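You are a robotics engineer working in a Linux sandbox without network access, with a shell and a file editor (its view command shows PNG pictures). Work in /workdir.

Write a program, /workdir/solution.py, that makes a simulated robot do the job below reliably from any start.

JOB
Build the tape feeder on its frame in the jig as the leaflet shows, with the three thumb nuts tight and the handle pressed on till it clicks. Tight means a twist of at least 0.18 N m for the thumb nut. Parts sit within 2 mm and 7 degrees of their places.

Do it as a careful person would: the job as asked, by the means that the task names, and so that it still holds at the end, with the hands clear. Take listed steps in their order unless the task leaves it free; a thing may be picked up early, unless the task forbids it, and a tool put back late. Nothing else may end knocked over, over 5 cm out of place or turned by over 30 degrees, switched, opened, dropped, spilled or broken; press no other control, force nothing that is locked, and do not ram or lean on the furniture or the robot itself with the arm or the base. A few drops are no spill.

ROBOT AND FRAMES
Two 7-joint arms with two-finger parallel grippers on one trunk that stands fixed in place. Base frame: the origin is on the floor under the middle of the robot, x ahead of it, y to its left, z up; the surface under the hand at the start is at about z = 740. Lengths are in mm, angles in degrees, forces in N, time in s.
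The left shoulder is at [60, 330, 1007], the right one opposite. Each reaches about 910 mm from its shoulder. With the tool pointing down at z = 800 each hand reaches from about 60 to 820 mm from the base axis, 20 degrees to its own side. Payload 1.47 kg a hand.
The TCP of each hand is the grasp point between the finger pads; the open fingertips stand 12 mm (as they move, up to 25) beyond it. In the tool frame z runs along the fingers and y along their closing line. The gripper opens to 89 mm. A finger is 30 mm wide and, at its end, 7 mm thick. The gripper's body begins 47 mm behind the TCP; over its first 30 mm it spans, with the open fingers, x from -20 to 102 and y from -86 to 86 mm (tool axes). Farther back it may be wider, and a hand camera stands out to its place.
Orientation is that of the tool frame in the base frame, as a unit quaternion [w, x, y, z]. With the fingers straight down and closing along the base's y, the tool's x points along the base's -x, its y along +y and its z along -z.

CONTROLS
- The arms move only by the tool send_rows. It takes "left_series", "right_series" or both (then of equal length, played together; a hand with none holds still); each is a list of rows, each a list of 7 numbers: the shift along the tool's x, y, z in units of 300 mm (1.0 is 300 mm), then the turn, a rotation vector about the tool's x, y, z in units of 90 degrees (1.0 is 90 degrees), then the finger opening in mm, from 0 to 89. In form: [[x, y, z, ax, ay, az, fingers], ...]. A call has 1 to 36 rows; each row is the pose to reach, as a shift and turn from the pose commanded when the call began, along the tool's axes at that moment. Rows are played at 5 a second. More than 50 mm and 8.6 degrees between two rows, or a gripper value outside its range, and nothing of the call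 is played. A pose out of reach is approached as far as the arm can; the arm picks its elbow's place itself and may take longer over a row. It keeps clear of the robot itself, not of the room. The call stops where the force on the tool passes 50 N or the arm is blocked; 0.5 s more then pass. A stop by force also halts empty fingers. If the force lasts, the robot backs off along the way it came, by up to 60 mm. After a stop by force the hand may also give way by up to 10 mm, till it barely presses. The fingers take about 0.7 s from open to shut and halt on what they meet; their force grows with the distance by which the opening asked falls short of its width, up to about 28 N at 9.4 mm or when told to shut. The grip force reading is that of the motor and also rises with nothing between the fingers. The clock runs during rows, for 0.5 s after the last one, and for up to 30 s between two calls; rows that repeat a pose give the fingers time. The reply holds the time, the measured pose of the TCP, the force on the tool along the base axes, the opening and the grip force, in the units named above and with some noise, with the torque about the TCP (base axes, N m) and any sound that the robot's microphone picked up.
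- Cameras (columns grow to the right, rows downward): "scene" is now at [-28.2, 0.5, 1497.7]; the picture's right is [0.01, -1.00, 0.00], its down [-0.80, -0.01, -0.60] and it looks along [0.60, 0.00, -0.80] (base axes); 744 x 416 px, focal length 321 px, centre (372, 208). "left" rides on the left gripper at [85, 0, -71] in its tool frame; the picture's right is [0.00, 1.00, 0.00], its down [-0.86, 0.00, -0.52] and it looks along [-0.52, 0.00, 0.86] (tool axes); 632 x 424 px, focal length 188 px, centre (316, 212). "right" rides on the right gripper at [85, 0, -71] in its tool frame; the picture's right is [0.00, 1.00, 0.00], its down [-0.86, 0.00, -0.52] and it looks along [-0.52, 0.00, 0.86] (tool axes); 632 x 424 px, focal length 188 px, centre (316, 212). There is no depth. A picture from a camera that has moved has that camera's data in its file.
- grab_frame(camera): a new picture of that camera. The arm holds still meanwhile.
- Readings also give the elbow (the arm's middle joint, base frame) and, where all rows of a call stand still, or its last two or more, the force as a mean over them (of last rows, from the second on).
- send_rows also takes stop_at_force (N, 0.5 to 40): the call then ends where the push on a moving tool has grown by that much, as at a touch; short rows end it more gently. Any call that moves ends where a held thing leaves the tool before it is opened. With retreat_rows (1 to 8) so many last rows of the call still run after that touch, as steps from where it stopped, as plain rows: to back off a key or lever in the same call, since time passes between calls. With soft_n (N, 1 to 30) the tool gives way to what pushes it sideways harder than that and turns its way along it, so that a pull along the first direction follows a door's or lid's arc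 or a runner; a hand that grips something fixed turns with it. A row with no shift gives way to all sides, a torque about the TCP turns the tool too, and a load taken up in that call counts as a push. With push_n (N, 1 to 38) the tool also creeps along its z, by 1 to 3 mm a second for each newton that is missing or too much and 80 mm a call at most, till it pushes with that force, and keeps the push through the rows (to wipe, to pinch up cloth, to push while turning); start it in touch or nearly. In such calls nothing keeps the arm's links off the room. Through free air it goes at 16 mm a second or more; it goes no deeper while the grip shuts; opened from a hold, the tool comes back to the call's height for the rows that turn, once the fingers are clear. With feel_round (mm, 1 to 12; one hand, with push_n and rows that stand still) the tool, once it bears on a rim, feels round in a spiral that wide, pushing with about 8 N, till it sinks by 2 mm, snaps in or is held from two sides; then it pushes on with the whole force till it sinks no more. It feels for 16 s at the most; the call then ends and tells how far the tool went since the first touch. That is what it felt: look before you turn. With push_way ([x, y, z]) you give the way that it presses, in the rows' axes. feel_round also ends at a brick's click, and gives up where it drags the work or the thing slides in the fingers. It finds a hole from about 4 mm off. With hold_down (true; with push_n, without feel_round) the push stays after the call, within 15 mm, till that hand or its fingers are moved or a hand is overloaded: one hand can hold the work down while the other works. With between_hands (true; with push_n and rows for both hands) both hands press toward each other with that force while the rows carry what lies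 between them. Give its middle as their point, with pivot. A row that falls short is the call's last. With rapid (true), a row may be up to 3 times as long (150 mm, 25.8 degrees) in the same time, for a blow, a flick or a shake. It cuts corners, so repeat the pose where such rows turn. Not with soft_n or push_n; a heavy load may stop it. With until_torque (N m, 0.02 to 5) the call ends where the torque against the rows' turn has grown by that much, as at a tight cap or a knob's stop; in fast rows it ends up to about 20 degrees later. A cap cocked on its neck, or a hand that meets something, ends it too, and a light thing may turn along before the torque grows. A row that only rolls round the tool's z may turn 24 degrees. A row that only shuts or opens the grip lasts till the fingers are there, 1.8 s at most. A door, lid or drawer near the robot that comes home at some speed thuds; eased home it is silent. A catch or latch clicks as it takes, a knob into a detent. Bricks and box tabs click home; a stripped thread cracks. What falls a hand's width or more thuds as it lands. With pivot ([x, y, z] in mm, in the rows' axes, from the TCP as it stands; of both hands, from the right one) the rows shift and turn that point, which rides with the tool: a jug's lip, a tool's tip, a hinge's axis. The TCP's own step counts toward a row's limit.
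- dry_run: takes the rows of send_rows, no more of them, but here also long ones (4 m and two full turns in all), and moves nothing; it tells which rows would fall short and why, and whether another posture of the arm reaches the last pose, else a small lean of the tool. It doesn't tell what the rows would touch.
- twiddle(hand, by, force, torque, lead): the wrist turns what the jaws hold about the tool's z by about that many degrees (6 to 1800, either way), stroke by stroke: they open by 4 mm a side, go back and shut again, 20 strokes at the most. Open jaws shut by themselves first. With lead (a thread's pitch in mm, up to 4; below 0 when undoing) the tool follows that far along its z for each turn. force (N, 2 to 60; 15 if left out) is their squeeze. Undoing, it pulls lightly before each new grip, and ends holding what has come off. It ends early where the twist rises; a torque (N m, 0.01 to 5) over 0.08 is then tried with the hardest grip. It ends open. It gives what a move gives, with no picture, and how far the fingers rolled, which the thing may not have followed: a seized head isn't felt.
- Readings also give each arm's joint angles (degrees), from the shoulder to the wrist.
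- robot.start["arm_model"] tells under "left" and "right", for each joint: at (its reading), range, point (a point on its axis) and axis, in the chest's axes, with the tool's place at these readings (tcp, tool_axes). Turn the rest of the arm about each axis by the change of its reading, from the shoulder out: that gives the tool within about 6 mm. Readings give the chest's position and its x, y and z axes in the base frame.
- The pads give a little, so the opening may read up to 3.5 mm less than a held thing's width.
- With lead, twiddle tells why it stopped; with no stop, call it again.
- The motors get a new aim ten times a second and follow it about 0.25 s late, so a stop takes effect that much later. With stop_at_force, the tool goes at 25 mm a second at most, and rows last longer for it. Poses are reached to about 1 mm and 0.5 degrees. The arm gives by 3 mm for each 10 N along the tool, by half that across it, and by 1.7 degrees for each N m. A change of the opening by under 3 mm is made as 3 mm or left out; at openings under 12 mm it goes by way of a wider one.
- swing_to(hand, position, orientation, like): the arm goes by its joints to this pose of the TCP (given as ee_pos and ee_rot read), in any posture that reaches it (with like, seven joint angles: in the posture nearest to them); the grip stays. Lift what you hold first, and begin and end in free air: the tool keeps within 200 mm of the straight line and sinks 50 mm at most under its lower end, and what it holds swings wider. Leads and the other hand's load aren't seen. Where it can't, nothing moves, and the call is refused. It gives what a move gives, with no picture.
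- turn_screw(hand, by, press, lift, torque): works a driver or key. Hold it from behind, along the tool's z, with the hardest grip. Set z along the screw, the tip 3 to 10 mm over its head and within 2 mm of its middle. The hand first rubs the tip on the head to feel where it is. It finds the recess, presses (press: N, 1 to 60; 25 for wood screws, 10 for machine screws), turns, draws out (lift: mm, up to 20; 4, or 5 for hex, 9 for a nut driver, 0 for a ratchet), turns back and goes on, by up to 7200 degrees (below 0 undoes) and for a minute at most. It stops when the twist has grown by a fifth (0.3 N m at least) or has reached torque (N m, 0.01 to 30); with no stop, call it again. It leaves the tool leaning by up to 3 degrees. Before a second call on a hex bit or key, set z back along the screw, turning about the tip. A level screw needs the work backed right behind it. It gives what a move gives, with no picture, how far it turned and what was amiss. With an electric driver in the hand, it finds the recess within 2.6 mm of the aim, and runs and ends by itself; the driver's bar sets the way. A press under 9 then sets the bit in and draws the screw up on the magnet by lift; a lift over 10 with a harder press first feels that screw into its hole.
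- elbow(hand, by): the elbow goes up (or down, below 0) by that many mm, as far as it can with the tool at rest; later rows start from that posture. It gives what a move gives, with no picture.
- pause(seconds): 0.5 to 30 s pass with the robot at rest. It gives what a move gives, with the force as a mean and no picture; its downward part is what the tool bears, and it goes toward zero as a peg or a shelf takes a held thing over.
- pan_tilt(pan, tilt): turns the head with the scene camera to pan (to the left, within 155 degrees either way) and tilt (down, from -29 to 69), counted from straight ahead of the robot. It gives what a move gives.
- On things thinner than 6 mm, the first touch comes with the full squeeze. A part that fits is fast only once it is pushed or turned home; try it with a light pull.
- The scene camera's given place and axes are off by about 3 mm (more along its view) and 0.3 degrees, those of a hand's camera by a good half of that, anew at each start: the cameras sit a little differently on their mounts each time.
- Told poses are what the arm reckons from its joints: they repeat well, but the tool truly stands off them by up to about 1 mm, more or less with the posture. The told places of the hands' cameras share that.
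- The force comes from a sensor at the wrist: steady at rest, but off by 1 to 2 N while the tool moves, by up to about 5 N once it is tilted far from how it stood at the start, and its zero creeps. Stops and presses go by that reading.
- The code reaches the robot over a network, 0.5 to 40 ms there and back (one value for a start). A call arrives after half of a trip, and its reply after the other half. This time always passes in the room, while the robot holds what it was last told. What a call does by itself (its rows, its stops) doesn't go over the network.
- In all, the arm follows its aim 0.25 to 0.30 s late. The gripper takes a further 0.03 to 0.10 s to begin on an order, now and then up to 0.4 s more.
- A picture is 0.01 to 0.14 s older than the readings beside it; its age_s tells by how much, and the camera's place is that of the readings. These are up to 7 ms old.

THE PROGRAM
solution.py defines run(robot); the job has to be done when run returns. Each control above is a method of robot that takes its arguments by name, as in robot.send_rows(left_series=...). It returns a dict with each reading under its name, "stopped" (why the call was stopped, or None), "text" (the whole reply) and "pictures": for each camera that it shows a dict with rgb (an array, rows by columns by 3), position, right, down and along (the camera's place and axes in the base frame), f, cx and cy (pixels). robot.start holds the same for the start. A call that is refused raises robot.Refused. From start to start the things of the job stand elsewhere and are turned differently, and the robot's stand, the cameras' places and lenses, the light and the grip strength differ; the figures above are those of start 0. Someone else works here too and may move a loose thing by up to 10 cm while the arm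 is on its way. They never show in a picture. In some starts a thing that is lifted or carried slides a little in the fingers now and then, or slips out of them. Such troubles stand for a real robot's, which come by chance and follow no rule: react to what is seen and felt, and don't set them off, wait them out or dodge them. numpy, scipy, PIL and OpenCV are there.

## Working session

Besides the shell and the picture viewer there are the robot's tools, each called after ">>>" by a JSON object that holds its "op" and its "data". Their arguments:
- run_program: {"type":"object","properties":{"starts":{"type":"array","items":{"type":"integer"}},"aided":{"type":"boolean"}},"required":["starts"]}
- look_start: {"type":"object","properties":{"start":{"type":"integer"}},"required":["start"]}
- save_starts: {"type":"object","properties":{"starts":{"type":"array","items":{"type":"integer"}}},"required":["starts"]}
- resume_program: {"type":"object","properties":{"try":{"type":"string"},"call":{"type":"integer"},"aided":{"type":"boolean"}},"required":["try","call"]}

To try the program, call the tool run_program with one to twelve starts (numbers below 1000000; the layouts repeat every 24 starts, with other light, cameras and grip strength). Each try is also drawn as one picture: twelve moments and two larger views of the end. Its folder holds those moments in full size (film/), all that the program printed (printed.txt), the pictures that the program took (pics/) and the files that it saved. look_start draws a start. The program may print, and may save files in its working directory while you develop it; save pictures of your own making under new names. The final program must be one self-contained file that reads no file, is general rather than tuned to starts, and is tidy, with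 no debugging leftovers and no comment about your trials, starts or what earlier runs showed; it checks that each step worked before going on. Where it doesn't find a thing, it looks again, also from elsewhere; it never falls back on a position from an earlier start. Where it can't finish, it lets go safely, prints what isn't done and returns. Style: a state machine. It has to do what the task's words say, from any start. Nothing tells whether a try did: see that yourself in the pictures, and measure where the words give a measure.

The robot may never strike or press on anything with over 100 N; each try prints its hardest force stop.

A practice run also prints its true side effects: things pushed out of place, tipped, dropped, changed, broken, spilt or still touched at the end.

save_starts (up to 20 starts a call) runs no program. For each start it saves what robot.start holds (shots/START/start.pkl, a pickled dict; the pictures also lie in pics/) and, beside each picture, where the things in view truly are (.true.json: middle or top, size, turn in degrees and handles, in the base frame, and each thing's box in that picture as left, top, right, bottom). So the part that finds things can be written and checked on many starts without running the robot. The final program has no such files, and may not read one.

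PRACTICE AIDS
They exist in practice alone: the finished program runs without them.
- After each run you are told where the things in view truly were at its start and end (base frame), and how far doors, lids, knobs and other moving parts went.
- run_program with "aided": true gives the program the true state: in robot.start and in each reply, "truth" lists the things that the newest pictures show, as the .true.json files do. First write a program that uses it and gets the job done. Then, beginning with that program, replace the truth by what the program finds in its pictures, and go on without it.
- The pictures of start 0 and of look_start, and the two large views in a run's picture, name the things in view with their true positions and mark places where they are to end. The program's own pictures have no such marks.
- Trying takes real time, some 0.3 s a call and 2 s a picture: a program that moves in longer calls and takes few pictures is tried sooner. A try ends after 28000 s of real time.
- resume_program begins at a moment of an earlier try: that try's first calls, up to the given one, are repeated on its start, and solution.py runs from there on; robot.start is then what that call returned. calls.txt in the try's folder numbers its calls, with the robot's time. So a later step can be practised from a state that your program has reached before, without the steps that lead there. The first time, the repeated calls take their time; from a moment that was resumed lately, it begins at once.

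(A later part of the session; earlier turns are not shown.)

```bash
cd /workdir && cat src/00_head.py src/10_models.py
```

```text
"""Builds the tape feeder on its frame, in the order of the leaflet.

Lengths are in mm, angles in degrees, forces in N. A pose is a 4 x 4 matrix. A stance is a hand's
[x, y, z, yaw, tilt]: its TCP, its turn about the vertical and its lean about the closing line.
The hand's own axes have z up along the fingers, y along the closing line and the camera at -x.
"""
import itertools
import math
from dataclasses import dataclass, field
from enum import Enum, auto
from functools import cache, cached_property

import cv2
import numpy as np
from scipy.optimize import least_squares
from scipy.spatial.transform import Rotation

BENCH_Z = 740.0


# ---------------------------------------------------------------- geometry

def pose_of(x, y, z, yaw=0.0, tilt=0.0):
    c, s = math.cos(math.radians(yaw)), math.sin(math.radians(yaw))
    ct, st = math.cos(math.radians(tilt)), math.sin(math.radians(tilt))
    return np.array([[c * ct, -s, c * st, x], [s * ct, c, s * st, y], [-st, 0, ct, z], [0, 0, 0, 1]])


def twist(values):
    """The pose of a shift (three values) and a rotation vector (three more)."""
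    pose = np.eye(4)
    pose[:3, :3] = cv2.Rodrigues(np.radians(np.asarray(values[3:], float)))[0]
    pose[:3, 3] = values[:3]
    return pose


def twist_of(pose):
    return np.r_[pose[:3, 3], Rotation.from_matrix(pose[:3, :3]).as_rotvec(degrees=True)]


def inverse(pose):
    return np.linalg.inv(pose)


def apply(pose, points):
    return np.asarray(points, float) @ pose[:3, :3].T + pose[:3, 3]


def yaw_of(pose):
    return math.degrees(math.atan2(-pose[0, 1], pose[1, 1]))


def tilt_of(pose):
    return math.degrees(math.atan2(-pose[2, 0], pose[2, 2]))


def lean_of(pose):
    return math.degrees(math.acos(np.clip(pose[2, 2], -1, 1)))


def wrap(angle, period=360.0):
    return (angle + period / 2) % period - period / 2


def apart(a, b):
    """The level distance between two poses."""
    return float(np.linalg.norm(a[:2, 3] - b[:2, 3]))


@dataclass
class Prism:
    """An upright convex prism; without height it is a mark on a face.

    `edges` tells which of its edges show in pictures: t(op), b(ottom), s(ides).
    """
    outline: np.ndarray
    low: float
    high: float
    edges: str = "t"


def disc(x, y, radius, low, high, edges="t", sides=None):
    count = sides or int(np.clip(2.4 * radius, 12, 48))
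    angles = np.arange(count) * 2 * np.pi / count
    reach = radius / math.cos(math.pi / count)
    corners = np.stack([x + reach * np.sin(angles), y - reach * np.cos(angles)], 1)
    return Prism(corners, low, high, edges)


def block(x, y, length, width, low, high, edges="t"):
    corners = np.array([[-1, -1], [1, -1], [1, 1], [-1, 1]]) * [length / 2, width / 2] + [x, y]
    return Prism(corners, low, high, edges)


def ring(x, y, radius, z):
    return disc(x, y, radius, z, z)


class Shape:
    """A thing made of prisms: tells its visible edges, what it hides and how near points are."""

    def __init__(self, *prisms, spacing=2.5):
        planes, self.firsts, samples, wire = [], [], [], []
        for prism in prisms:
            sides = np.roll(prism.outline, -1, 0) - prism.outline
            lengths = np.linalg.norm(sides, axis=1)
            ways = np.c_[sides / lengths[:, None], np.zeros(len(sides))]
            normals = np.cross(ways, [0, 0, 1])
            if prism.high > prism.low:
                self.firsts.append(len(planes))
                planes += [[*n, -n[:2] @ p] for n, p in zip(normals, prism.outline)]
                planes += [[0, 0, 1, -prism.high], [0, 0, -1, prism.low]]
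            for i, corner in enumerate(prism.outline):
                wire += [[*(corner + f * sides[i]), z] for z in {prism.low, prism.high}
                         for f in (0, *self._spread(lengths[i], 4.0))]
                for key, z in (("t", prism.high), ("b", prism.low)):
                    if key in prism.edges:
                        samples += [[[*(corner + f * sides[i]), z], ways[i], ways[i], -ways[i]]
                                    for f in self._spread(lengths[i], spacing)]
                if "s" in prism.edges:
                    height = prism.high - prism.low
                    samples += [[[*corner, prism.low + f * height], [0, 0, 1], normals[i - 1], normals[i]]
                                for f in self._spread(height, spacing)]
        self.planes = np.array(planes, float)
        self.samples = np.array(samples, float).reshape(-1, 4, 3)
        self.wire = np.array(wire)
        self.box = self.wire.min(0), self.wire.max(0)
        self.radius = float(np.linalg.norm(self.wire[:, :2], axis=1).max())

    @staticmethod
    def _spread(length, spacing):
        count = max(1, round(length / spacing))
        return (np.arange(count) + 0.5) / count

    def distance(self, points):
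        """How far each point is outside the shape, at the least; below zero inside."""
        depth = points @ self.planes[:, :3].T + self.planes[:, 3]
        return np.maximum.reduceat(depth, self.firsts, axis=1).min(1)

    def hides(self, points, eye):
        depth = points @ self.planes[:, :3].T + self.planes[:, 3] + 0.1
        slope = (eye - points) @ self.planes[:, :3].T
        slope[slope == 0] = 1e-9
        crossing = -depth / slope
        enter = np.maximum.reduceat(np.where(slope < 0, crossing, 0), self.firsts, axis=1)
        leave = np.minimum.reduceat(np.where(slope > 0, crossing, 1), self.firsts, axis=1)
        return (np.maximum(enter, 0) < np.minimum(leave, 1)).any(1)

    def edges(self, eye):
        """Points on the edges that show from `eye`, and the edges' directions there."""
        points, ways, before, after = self.samples.transpose(1, 0, 2)
        sight = eye - points
        outline = (sight * before).sum(1) * (sight * after).sum(1) <= 0
        points, ways = points[outline], ways[outline]
        shown = ~self.hides(points, eye)
        return points[shown], ways[shown]



@dataclass(eq=False)
class Body:
    shape: Shape
    pose: np.ndarray

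    def hides(self, points, eye):
        back = inverse(self.pose)
        return self.shape.hides(apply(back, points), apply(back, eye))

    def gap(self, other, within=25.0):
        """The room between two bodies, as far as it is under `within`."""
        gap = within
        for one, two in ((self, other), (other, self)):
            points = apply(inverse(one.pose) @ two.pose, two.shape.wire)
            near = ((points > one.shape.box[0] - within) & (points < one.shape.box[1] + within)).all(1)
            if near.any():
                gap = min(gap, float(one.shape.distance(points[near]).min()))
        return gap


# ---------------------------------------------------------------- the feeder

@dataclass(frozen=True)
class Grip:
    """Where the fingers take a part, in the part's axes."""
    width: float
    depth: float                # the height of the fingertips over the part's base
    yaw: float = 0.0            # 0: closing along the part's y
    x: float = 0.0
    slides: tuple = (0, -5, 5)  # where the middle of upright pads may lie, across the closing line
    cost: float = 0.0
    spare: float = 6.0          # how far the fingers open to let go


@dataclass(eq=False)
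class Kind:
    name: str
    shape: Shape
    paint: str                  # the colour by which it is found ...
    patch: tuple                # ... and the x, y, z and breadth of that colour
    period: float = 0.0         # the turn after which it looks the same; 0 if it is round
    grips: tuple = ()
    least: float = 0.66         # the share of its edges that must show in a picture
    clear: bool = False


def wheel(radius, height, *more):
    return Shape(disc(0, 0, radius, 0, height, "tbs"), ring(0, 0, 2.5, height), *more, spacing=2.0)


def gear(radius, height):
    return Shape(disc(0, 0, radius, 0, 5, "tb"), disc(0, 0, 7.0, 5, height, "s"), ring(0, 0, 2.5, height))


def pin(x, y, top, shoulder=0.0, radius=2.2):
    foot = [disc(x, y, 4.5, 0, shoulder, "tbs")] if shoulder else []
    return [*foot, disc(x, y, radius, shoulder, top - 1.5, "s"), disc(x, y, radius, shoulder, top, "")]


def standoff(x, y):
    post = disc(x, y, 4.76, 0, STANDOFF_TOP, "tbs", sides=6)
    return [post, disc(x, y, 2.5, STANDOFF_TOP, STUD_TOP - 1.5, "s"), disc(x, y, 2.5, 0, STUD_TOP, "")]


PLATE_Z = BENCH_Z + 11.7        # the frame's axes: x along it, z up from the top of its plate
STANDOFF_TOP, STUD_TOP = 21.7, 33.3
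STUDS = ((-141, -32), (39, 32), (143, 1))

FRAME = Kind("frame", Shape(
    block(0, 0, 310, 102, -3.7, 0), block(176, 25, 42, 32, -3.7, 0), block(176, 24.4, 21, 4.8, 0, 14, "tbs"),
    block(3, -47.6, 296, 5, 0, 21.3, "tbs"), block(-16, 48.4, 154, 5, 0, 21.3, "tbs"),
    *pin(-72.8, -14.7, 21), *pin(-102.4, -9.5, 21, 5), *pin(-123, 15, 21, 10.5),
    *pin(-38.6, 5.3, 15), *pin(-38.6, -34.7, 15), *pin(-2, -3, 12, 4.7), *pin(56, -31, 12, 4.7),
    *pin(-61, 27, 21), *pin(-9, 29, 21), *pin(97, -25, 21), *pin(87, 25, 21), *pin(116.5, 25, 21),
    *pin(137, -17, 8, radius=1.3), *pin(137, -33, 8, radius=1.3),
    *(prism for stud in STUDS for prism in standoff(*stud)), spacing=4.0), "grey", (20.5, 0, 0, 90), 360,
    least=0.4)
JIG = Shape(block(20.5, 0, 371, 125, -11.7, 1))

WHITE_GEAR = Kind("white gear", gear(20.0, 20.5), "white", (0, 0, 5, 30), 0, (Grip(14.7, 7.5),), 0.45)
YELLOW_GEAR = Kind("yellow gear", gear(21.0, 14), "yellow", (0, 0, 5, 30), 0, (Grip(14.7, 6.3),), 0.45)
SPROCKET = Kind("sprocket wheel", Shape(disc(0, 0, 22.6, 0, 10), *(ring(0, 0, r, 10) for r in (2.5, 5, 8.85))),
                "grey", (0, 0, 10, 33), grips=(Grip(46.7, 2.0),))
STEPPER = Kind("stepper drive", Shape(
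    block(0, 0, 27.5, 27.5, 5, 21, "tbs"), block(0, 0, 14.2, 12, 21, 21),
    *(disc(6, y, 5.2, 0, 8) for y in (-20, 20)), *(ring(6, y, 2.5, 8) for y in (-20, 20)), spacing=2.0),
    "grey", (0, 0, 21, 22), 360, (Grip(27.5, 10.0, x=-6, slides=(-7.5,)), Grip(27.5, 9.0, 90, cost=1)))
CARD = Kind("control card", Shape(
    block(0, 0, 70, 40, 0, 1.8), block(-2, 0, 26, 14, 1.8, 12.5, "tbs"), block(-2, 0, 20.6, 7.7, 12.5, 12.5),
    block(21.9, 6.9, 11, 11, 1.8, 2.8), block(-24.6, -9, 7.9, 5.9, 1.8, 2.8), spacing=2.0),
    "white", (-2, 0, 11, 15), 360, (Grip(14.0, 3.8, x=-2, slides=(0,)), Grip(26.0, 4.5, 90, -2, cost=1.5)))
ROLLER = Kind("guide roller", wheel(7, 20.5), "orange", (0, 0, 14, 12), grips=(Grip(14.1, 4.0),))
LEVER = Kind("latch lever", Shape(
    disc(-37, 0, 8, 0, 14, "tbs"), ring(-37, 0, 2.5, 14), block(-1, 0, 60, 12, 0, 14, "tb"),
    block(36.7, 0, 16, 20, 0, 18.3, "tbs"), spacing=2.0), "red", (0, 0, 12, 24), 360,
    (Grip(12.0, 4.0, x=-15, slides=(0,), spare=3.3), Grip(12.0, 3.0, x=10, slides=(0,), cost=1)), 0.62)
PEEL_WHEEL = Kind("peel wheel", wheel(18, 17, ring(0, 0, 5.9, 17), ring(0, 0, 12.9, 17)), "blue",
                  (0, 0, 14, 27), grips=(Grip(36.0, 3.5),))
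PINCH_WHEEL = Kind("pinch wheel", wheel(11, 17), "purple", (0, 0, 14, 18), grips=(Grip(22.1, 3.5),))
COVER = Kind("side cover", Shape(
    block(0, 0, 306, 100, 0, 3), block(0, 0, 60, 14, 3, 17, "tbs"), block(0, -39, 90, 12.2, 3, 3),
    Prism(np.array([[-145, 39], [-128.7, 32], [-128.7, 46]]), 3, 3), *(ring(*stud, 6.4, 3) for stud in STUDS)),
    "yellow", (0, -39, 3, 27), 360, (Grip(14.1, 5.0, slides=(0,)), Grip(60.0, 5.0, 90, cost=1)), 0.36, True)
NUT = Kind("thumb nut", Shape(disc(0, 0, 12.6, 3.5, 14, "tbs"), disc(0, 0, 7, 0, 3.5, ""), ring(0, 0, 5, 14),
                              ring(0, 0, 2.6, 14), spacing=2.0), "dark", (0, 0, 12, 21), grips=(Grip(25.6, 4.0, slides=(0,)),))
HANDLE = Kind("handle", Shape(block(0, 0, 38, 22, 0, 25.7, "tbs"), spacing=2.0), "blue", (0, 0, 20, 24), 180,
              (Grip(22.1, 7.0, slides=(0,)), Grip(38.0, 7.0, 90, cost=1)), 0.72)


@dataclass(eq=False)
class Step:
    """A part and its seat in the frame's axes; `entry` is how far over the seat it meets its pins."""
    kind: Kind
    seat: np.ndarray
    entry: float


LEAFLET = (
    Step(WHITE_GEAR, pose_of(-72.8, -14.7, 0), 21),
    Step(YELLOW_GEAR, pose_of(-102.4, -9.5, 5), 16),
    Step(SPROCKET, pose_of(-123, 15, 10.5), 10.5),
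    Step(STEPPER, pose_of(-44.6, -14.7, 0), 15),
    Step(CARD, pose_of(27, -17, 4.7), 7.3),
    Step(ROLLER, pose_of(-61, 27, 0), 21),
    Step(ROLLER, pose_of(-9, 29, 0), 21),
    Step(LEVER, pose_of(134, -25, 0), 21),
    Step(PINCH_WHEEL, pose_of(116.5, 25, 0), 21),
    Step(PEEL_WHEEL, pose_of(87, 25, 0), 21),
    Step(COVER, pose_of(0, 0, STANDOFF_TOP), STUD_TOP - STANDOFF_TOP),
    *(Step(NUT, pose_of(*stud, STANDOFF_TOP + 3), STUD_TOP - STANDOFF_TOP - 3) for stud in STUDS),
    Step(HANDLE, pose_of(176, 24.4, 0), 14),
)


class Thing(Body):
    def __init__(self, kind, pose, score=0.0):
        super().__init__(kind.shape, pose)
        self.kind, self.score = kind, score


# ---------------------------------------------------------------- the hand

def finger_reach(opening):
    """How far the fingertips stand beyond the TCP."""
    return float(np.interp(opening, (0, 15, 25, 35, 45, 55, 70, 89),
                           (24.5, 25.2, 25.1, 24.5, 23.4, 21.8, 18.5, 12.2)))


@cache
def hand_shape(opening, spare=0.0, whole=True):
    """The room of fingers that open by `spare` more, and of the body; if whole, with camera and wrist."""
    tip, inner = -finger_reach(opening), opening / 2
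    prisms = [block(-6, 0, 60, 116, 47, 140, "")]
    for side in (-1, 1):
        for length, thickness, low, high in ((30, 6.5, 0, 42), (19, 12, 10, 42), (34, 40, 38, 47 - tip)):
            thickness += spare / 2
            prisms.append(block(0, side * (inner + thickness / 2), length, thickness, tip + low, tip + high, ""))
    if whole:
        prisms += [block(-72, 0, 76, 56, 47, 110, ""), disc(0, 0, 55, 120, 300, "", sides=8)]
    return Shape(*prisms)
```

```bash
cd /workdir && cat src/20_vision.py src/30_arm.py
```

```text
# ---------------------------------------------------------------- pictures

ON_BENCH = (15, 15, 0.01, 0.01, 0.01, 15)       # how far a fit may stray: three shifts, three turns
HUES = {"red": (0, 14), "orange": (24, 13), "yellow": (49, 13), "blue": (214, 20), "purple": (268, 25)}


def ramp(values, none, full):
    return np.clip((values - none) / (full - none), 0, 1)


def sample(image, pixels, blend=cv2.INTER_LINEAR):
    """The image's values at an array of rows of pixel places."""
    return cv2.remap(image, pixels.astype(np.float32), None, blend)


class Grid:
    """The bench top as an array of cells, with x along its first index."""
    PITCH = 3.0
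    cells = np.stack(np.meshgrid(np.arange(220, 1040, PITCH), np.arange(-660, 661, PITCH), indexing="ij"), 2)

    @staticmethod
    @cache
    def points(z):
        return np.dstack([Grid.cells, np.full(Grid.cells.shape[:2], z)])

    @staticmethod
    def outside(body, margin):
        points = apply(inverse(body.pose), Grid.points(BENCH_Z + 5).reshape(-1, 3))
        return (body.shape.distance(points) > margin).reshape(Grid.cells.shape[:2])


class View:
    """A picture with its camera's pose, and the hand that is in the way."""

    def __init__(self, picture, mount=np.eye(4), hand=None, screens=()):
        self.told = np.eye(4)
        self.told[:3] = np.array([picture[key] for key in ("right", "down", "along", "position")]).T
        self.told[:3, :3] = Rotation.from_matrix(self.told[:3, :3]).as_matrix()
        self.pose, self.hand, self.screens = self.told @ mount, hand, screens
        self.focal, self.centre = picture["f"], np.array([picture["cx"], picture["cy"]]) - 0.5
        self.rgb = picture["rgb"].astype(np.float32)
        self.paints = {}

    @property
    def eye(self):
        return self.pose[:3, 3]

    def project(self, points):
        local = (points - self.eye) @ self.pose[:3, :3]
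        return self.centre + self.focal * local[..., :2] / np.maximum(local[..., 2:], 1.0)

    def shows(self, points, screens=()):
        pixels = self.project(points)
        shown = ((pixels > 4) & (pixels < np.array(self.rgb.shape[1::-1]) - 5)).all(1)
        for screen in (self.hand, *screens):
            if screen and shown.any():
                shown[shown] = ~screen.hides(points[shown], self.eye)
        return shown

    def shows_well(self, point, radius):
        """Whether all round a point on the bench shows from close by and not too aslant."""
        offset = point - self.eye
        around = point + (radius + 12) * np.array([[1, 0, 0], [-1, 0, 0], [0, 1, 0], [0, -1, 0], [0, 0, 0]])
        return np.linalg.norm(offset[:2]) < -offset[2] and self.shows(around, self.screens).all()

    def outline(self, body, screens=()):
        """The visible points on a body's edges, their pixels, and the edges' normals in the picture."""
        points, ways = body.shape.edges(apply(inverse(body.pose), self.eye))
        points, ways = apply(body.pose, points), ways @ body.pose[:3, :3].T
        pixels = self.project(points)
        along = self.project(points + 0.1 * ways) - pixels
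        length = np.linalg.norm(along, axis=1)
        keep = self.shows(points, screens) & (length > 0.02)
        return points[keep], pixels[keep], along[keep, ::-1] * [-1, 1] / length[keep, None]

    def edge_offsets(self, pixels, normals, reach):
        """Looks for an edge along each normal; tells how far off and how strong it is."""
        steps = np.arange(-reach - 1, reach + 1.01, 0.25)
        lines = pixels[:, None] + steps[:, None] * normals[:, None]
        aside = 0.7 * normals[:, None, ::-1] * [-1, 1]
        profile = sum(sample(self.rgb, lines + k * aside, cv2.INTER_CUBIC) for k in range(-2, 3)) / 5
        slope = np.linalg.norm(profile[:, 4:] - profile[:, :-4], axis=2)
        before, here, after, steps = slope[:, :-2], slope[:, 1:-1], slope[:, 2:], steps[3:-3]
        merit = ((here >= before) & (here >= after)) * np.sqrt(here) * np.exp(-0.5 * (steps / (0.8 * reach)) ** 2)
        best = np.arange(len(pixels)), merit.argmax(1)
        bend = np.minimum(before[best] - 2 * here[best] + after[best], -1e-6)
        offsets = steps[best[1]] + 0.25 * np.clip(0.5 * (before[best] - after[best]) / bend, -1, 1)
        return offsets, here[best] * (merit[best] > 0)

    @cached_property
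    def grain(self):
        """For each pixel, how clear an edge it lies on, by twice the angle of the edge's normal."""
        soft = cv2.GaussianBlur(self.rgb, (0, 0), 0.7)
        across, down = (cv2.Sobel(soft, -1, *order) / 8 for order in ((1, 0), (0, 1)))
        tensor = np.stack([(across ** 2 - down ** 2).sum(2), 2 * (across * down).sum(2)], 2)
        return cv2.GaussianBlur(tensor / (np.linalg.norm(tensor, axis=2, keepdims=True) + 40), (0, 0), 0.7)

    @cached_property
    def trust(self):
        """How well each cell of the bench shows: best from close by and straight above."""
        points = Grid.points(BENCH_Z + 10)
        pixels, height = self.project(points), self.eye[2] - BENCH_Z
        last_row = self.project(apply(self.hand.pose, self.hand.shape.wire))[:, 1].min()
        slant = np.linalg.norm(Grid.cells - self.eye[:2], axis=2) / height
        shown = ((pixels > 3) & (pixels < [self.rgb.shape[1] - 4, last_row])).all(2) & (slant < 1.5)
        for screen in self.screens:
            shown[shown] = ~screen.hides(points[shown], self.eye)
        inside = cv2.distanceTransform(shown.astype(np.uint8), cv2.DIST_L2, 3) * Grid.PITCH
        return (ramp(inside, 0, 45) ** 3 / (height * (1 + slant ** 2)) ** 2).astype(np.float32)

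    def onto_bench(self, image, z):
        return sample(image, self.project(Grid.points(z)))

    def paint(self, name):
        """For each pixel, how well it has that colour."""
        if name not in self.paints:
            hue, saturation, value = cv2.split(cv2.cvtColor(self.rgb, cv2.COLOR_RGB2HSV))
            green = ramp((self.rgb[..., 1] - self.rgb[..., 0]) / (value + 20), 0.06, 0.14)
            green *= ramp(abs(hue - 150), 50, 40)
            level = value / np.median(value[green > 0.5]) if (green > 0.5).any() else value / 120
            grey = (1 - green) * ramp(saturation * value / (value + 30), 0.3, 0.2)
            self.paints.update(green=green, grey=grey, white=grey * ramp(level, 1.0, 1.3),
                               dark=grey * ramp(level, 1.0, 0.7))
            for colour, (middle, breadth) in HUES.items():
                self.paints[colour] = ramp(abs(wrap(hue - middle)), breadth + 3, breadth - 3) \
                    * ramp(saturation, 0.2, 0.35) * ramp(level, 0.35, 0.6)
        return self.paints[name]


def refine(body, views, spread=ON_BENCH, axes=None, screens=(), reaches=(3, 2, 1.5, 1.5)):
    """Moves a body till its edges lie on those in the pictures; tells the share of them that do.

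    `spread` is how far it is likely to be off, along and about `axes` (its own, if none are given).
    """
    start, axes = body.pose, body.pose if axes is None else axes
    back, firmness = inverse(axes), 1 / np.square(spread)
    shift, found = np.zeros(6), []
    for reach in reaches:
        matrix, pull, found = np.diag(firmness), -firmness * shift, []
        for view in views:
            points, pixels, normals = view.outline(body, screens)
            if len(points) < 8:
                continue
            offsets, strength = view.edge_offsets(pixels, normals, reach)
            slopes = np.stack([((view.project(points + 0.1 * axis) - pixels) * normals).sum(1) * 10
                               for axis in axes[:3, :3].T], 1)
            rows = np.c_[slopes, np.radians(np.cross(apply(back, points), slopes))]
            weights = 3 * ramp(strength, 6, 30) / (1 + (offsets / (0.3 * reach)) ** 2)
            matrix, pull = matrix + rows.T @ (rows * weights[:, None]), pull + rows.T @ (weights * offsets)
            found += list(ramp(strength, 6, 14) * ramp(abs(offsets), 1.3, 0.7))
        shift = shift + np.linalg.solve(matrix, pull)
        body.pose = axes @ twist(shift) @ back @ start
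    return sum(found) / max(len(found), 25)


def match(kind, view, spot, radius, yaws=None, z=BENCH_Z, spread=ON_BENCH):
    """The thing of that kind which fits the picture best with its patch near `spot`."""
    if yaws is None:
        yaws = np.arange(0, kind.period or 1, np.clip(180 / kind.shape.radius, 3, 10))
    pitch = 1.2 * np.linalg.norm(view.eye - [*spot, z]) / view.focal
    span = np.arange(-radius, radius + pitch, pitch)
    shifts = np.array([[a, b, 0] for a in span for b in span if math.hypot(a, b) <= radius])
    trials = []
    for yaw in yaws:
        pose = pose_of(*spot, z, yaw) @ pose_of(-kind.patch[0], -kind.patch[1], 0)
        points, _, normals = view.outline(Body(kind.shape, pose))
        if len(points) >= 8:
            stride = 1 + len(points) // 160
            points, (across, down) = points[::stride], normals[::stride].T
            grain = sample(view.grain, view.project(points + shifts[:, None]))
            merit = np.maximum(grain[..., 0] * (across ** 2 - down ** 2) + grain[..., 1] * 2 * across * down, 0)
            merit = merit.sum(1) / max(len(points), 25)
            trials.append((merit.max(), yaw, pose_of(*shifts[merit.argmax()]) @ pose))
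    things, tried = [], []
    for _, yaw, pose in sorted(trials, key=lambda trial: -trial[0]):
        if len(tried) < 3 and all(abs(wrap(yaw - other, kind.period)) > 25 for other in tried):
            tried.append(yaw)
            things.append(Thing(kind, pose))
            things[-1].score = refine(things[-1], [view], spread)
    return max(things, key=lambda thing: thing.score, default=None)


def detect(kind, views, area):
    """The things within `area` that look like that kind, the likeliest first."""
    z, breadth = BENCH_Z + kind.patch[2], round(kind.patch[3] / Grid.PITCH) | 1
    trust = np.array([view.trust for view in views])
    paint = sum(view.trust * view.onto_bench(view.paint(kind.paint), z) for view in views)
    paint *= area / (trust.sum(0) + 1e-9)
    heat = cv2.GaussianBlur(paint, (0, 0), breadth / 3) - 0.5 * cv2.blur(paint, (3 * breadth,) * 2)
    things = []
    for _ in range(6 if kind.clear else 16):
        cell = np.unravel_index(heat.argmax(), heat.shape)
        if heat[cell] < 0.2:
            break
        spot, view = Grid.cells[cell], views[trust[:, cell[0], cell[1]].argmax()]
        heat[np.linalg.norm(Grid.cells - spot, axis=2) < 0.7 * kind.patch[3] + 6] = 0
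        thing = match(kind, view, spot, 5 + 0.1 * kind.shape.radius + 0.1 * kind.patch[3])
        if thing and thing.score > kind.least:
            things.append(thing)
    return sorted(things, key=lambda thing: -thing.score)


def read_bench(view):
    """From the scene camera: the middle and yaw of the jig, the leaflet on its stand, and the bench's cells."""
    green = (view.onto_bench(view.paint("green"), BENCH_Z + 4) > 0.4).astype(np.uint8)
    _, labels, sizes, _ = cv2.connectedComponentsWithStats(cv2.medianBlur(green, 3))
    bare = (labels == np.argmax(np.r_[0, sizes[1:, cv2.CC_STAT_AREA]])).astype(np.uint8)
    large = cv2.morphologyEx(cv2.medianBlur(1 - bare, 7), cv2.MORPH_OPEN, np.ones((21, 21)))
    count, labels = cv2.connectedComponents(large)
    jigs, leaflet = [], None
    for label in range(1, count):
        cells = Grid.cells[labels == label]
        middle, sides, yaw = cv2.minAreaRect(cells.astype(np.float32))
        misfit = np.linalg.norm(np.sort(sides)[::-1] - (JIG.box[1] - JIG.box[0])[:2])
        if abs(middle[1]) < 400 and (labels[-1] == label).sum() * Grid.PITCH > 250:
            leaflet = fit_leaflet(cells)
        elif misfit < 90:
            jigs.append((misfit, pose_of(*middle, PLATE_Z, yaw + 90 * (sides[0] < sides[1]))))
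    top = cv2.fillConvexPoly(np.zeros_like(bare), cv2.convexHull(cv2.findNonZero(bare)), 1)
    return min(jigs, key=lambda jig: jig[0], default=(0, None))[1], leaflet, cv2.erode(top, np.ones((7, 7))) > 0


def fit_leaflet(cells):
    """A wall that leans back from the near edge of the cells which the leaflet hides."""
    columns = np.unique(cells[:, 1])
    front = np.array([cells[cells[:, 1] == y, 0].min() for y in columns])
    on_edge = abs(columns - np.median(columns)) < 120
    for _ in range(3):
        slope, offset = np.polyfit(columns[on_edge], front[on_edge], 1)
        on_edge = abs(front - slope * columns - offset) < 20
    ends = columns[on_edge][[0, -1]]
    pose = pose_of(slope * ends.mean() + offset - 4, ends.mean(), BENCH_Z, -math.degrees(math.atan(slope)), 26)
    return Body(Shape(block(150, 0, 300, np.ptp(ends) + 20, 0, 310, "")), pose)


def calibrate(sightings, frame):
    """A camera's true place on its mount, and the frame's pose, from (view, frame as seen in it) pairs."""
    def misfit(values):
        mount, pose = twist(values[:6]), frame @ pose_of(*values[6:])
        errors = [values[:6] / (2, 2, 2, 0.3, 0.3, 0.3), [(pose[2, 3] - PLATE_Z) / 0.1]]
        for view, seen in sightings:
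            middle = apply(inverse(seen), view.hand.pose[:3, 3])[0]
            marks = [[middle + a, b, 0] for a in (-60, 60) for b in (-45, 45)]
            errors += list(apply(view.told @ mount @ inverse(view.pose) @ seen, marks) - apply(pose, marks))
        return np.concatenate(errors)

    values = least_squares(misfit, np.zeros(10), loss="soft_l1").x
    return twist(values[:6]), frame @ pose_of(*values[6:])


# ---------------------------------------------------------------- arms

TOOL_IN_HAND = np.diag([-1.0, 1.0, -1.0, 1.0])
SHOULDER = np.array([60.0, 330.0, 1007.0])
ARM_SPAN = 642.0                # from the shoulder to the wrist's centre, at the most
WRIST_OFFSET, HAND_LENGTH = 76.0, 247.0
FULL_OPEN = 89.0


class Setback(Exception):
    """Something went other than planned; the state machine takes stock and tries again."""


def raised(stance, by):
    return stance + [0, 0, by, 0, 0]


class Arm:
    def __init__(self, robot, side):
        self.robot, self.side = robot, side
        self.sign = 1 if side == "left" else -1
        self.shoulder = SHOULDER * [1, self.sign, 1]
        self.home = np.array([340.0, 560.0 * self.sign, 950.0, 180.0, 0.0])
        self.mount = None           # where the camera truly is, from its told place
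        self.frame = None           # where the frame is, as this arm reckons
        self.read(robot.start)
        self.opening = min(self.width, FULL_OPEN)
        self.resync()

    def read(self, reply):
        w, x, y, z = reply[self.side + "_ee_rot"]
        tool = np.eye(4)
        tool[:3, :3] = Rotation.from_quat([x, y, z, w]).as_matrix()
        tool[:3, 3] = reply[self.side + "_ee_pos"]
        self.pose = tool @ TOOL_IN_HAND
        self.force = np.array(reply[self.side + "_force"], float)
        self.torque = np.array(reply[self.side + "_wrist_torque"], float)
        self.width = reply[self.side + "_gripper_width"]
        self.joints = reply[self.side + "_joint angles"]
        self.reply = reply

    def resync(self):
        """Takes the measured pose for the commanded one."""
        self.aim = self.pose.copy()
        position = self.pose[:3, 3]
        rough = self.bearing(position) + 180 + self.sign * self.joints[6]
        self.stance = np.array([*position, rough + wrap(yaw_of(self.pose) - rough), tilt_of(self.pose)])

    def bearing(self, point):
        return math.degrees(math.atan2(point[1] - self.shoulder[1], point[0] - self.shoulder[0]))

    def stance_of(self, pose):
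        """The stance of a pose, with the yaw that lies within the wrist's range."""
        middle = self.bearing(pose[:3, 3]) + 180
        return np.array([*pose[:3, 3], middle + wrap(yaw_of(pose) - middle), tilt_of(pose)])

    def wrist_turn(self, stance):
        return abs(stance[3] - self.bearing(stance) - 180)

    def slack(self, stance):
        """How much farther the arm could stretch from a stance."""
        pose = pose_of(*stance)
        line = apply(pose, [0, 0, HAND_LENGTH]) - self.shoulder
        along = line @ pose[:3, 2]
        return ARM_SPAN - math.hypot(math.sqrt(line @ line - along ** 2) - WRIST_OFFSET, along)

    def within_reach(self, stance):
        inward = np.r_[self.shoulder[:2] - stance[:2], 0, 0, 0]
        return next((near for share in np.arange(0, 0.5, 0.01) if self.slack(near := stance + share * inward) > 0),
                    stance)

    def rows(self, stances):
        origin = inverse(self.aim @ TOOL_IN_HAND)
        rows = []
        for stance in stances:
            step = origin @ pose_of(*stance) @ TOOL_IN_HAND
            turn = Rotation.from_matrix(step[:3, :3]).as_rotvec(degrees=True)
            rows.append([*(step[:3, 3] / 300).tolist(), *(turn / 90).tolist(), float(self.opening)])
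        return {self.side + "_series": rows}

    def play(self, stances, **options):
        """Plays one row for each stance; tells whether the call was stopped."""
        self.read(self.robot.send_rows(**self.rows(stances), **options))
        self.stance = np.array(stances[-1], float)
        self.aim = pose_of(*self.stance)
        if self.reply["stopped"] or np.linalg.norm(self.pose[:3, 3] - self.stance[:3]) > 4:
            self.resync()
        return bool(self.reply["stopped"])

    def move(self, *goals, step=40.0):
        """Goes through free air by way of the given stances."""
        path, at = [], self.stance
        for goal in goals:
            change = goal - at
            count = math.ceil(max(np.linalg.norm(change[:3]) / step, np.linalg.norm(change[3:]) / 8.0))
            path += [self.within_reach(at + change * i / count) for i in range(1, count)] + [goal] * 2
            at = goal
        while path:
            count = sum(1 for _ in itertools.takewhile(lambda s: abs(s[3] - self.stance[3]) < 170, path[:36]))
            piece, path = path[:count], path[count:]
            if self.play(piece) or np.linalg.norm(self.pose[:3, 3] - piece[-1][:3]) > 6:
                raise Setback(f"the {self.side} arm did not get through: {self.reply['stopped']}")
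            # Rows count from the commanded pose, which the scattered readings tell best on average.
            self.aim = self.aim @ twist(0.35 * twist_of(inverse(self.aim) @ self.pose))

    def lower(self, by, force, step):
        """Goes straight down till it touches; tells whether it did."""
        count = min(36, max(1, math.ceil(by / step)))
        return self.play([raised(self.stance, -by * (i + 1) / count) for i in range(count)], stop_at_force=force)

    def fingers(self, opening):
        self.opening = min(opening, FULL_OPEN)
        self.play([self.stance] * 3)

    def look(self, screens=()):
        picture = self.robot.grab_frame(camera=self.side)["pictures"][self.side]
        hand = Body(hand_shape(round(self.width), whole=False), self.pose)
        return View(picture, np.eye(4) if self.mount is None else self.mount, hand, screens)
```

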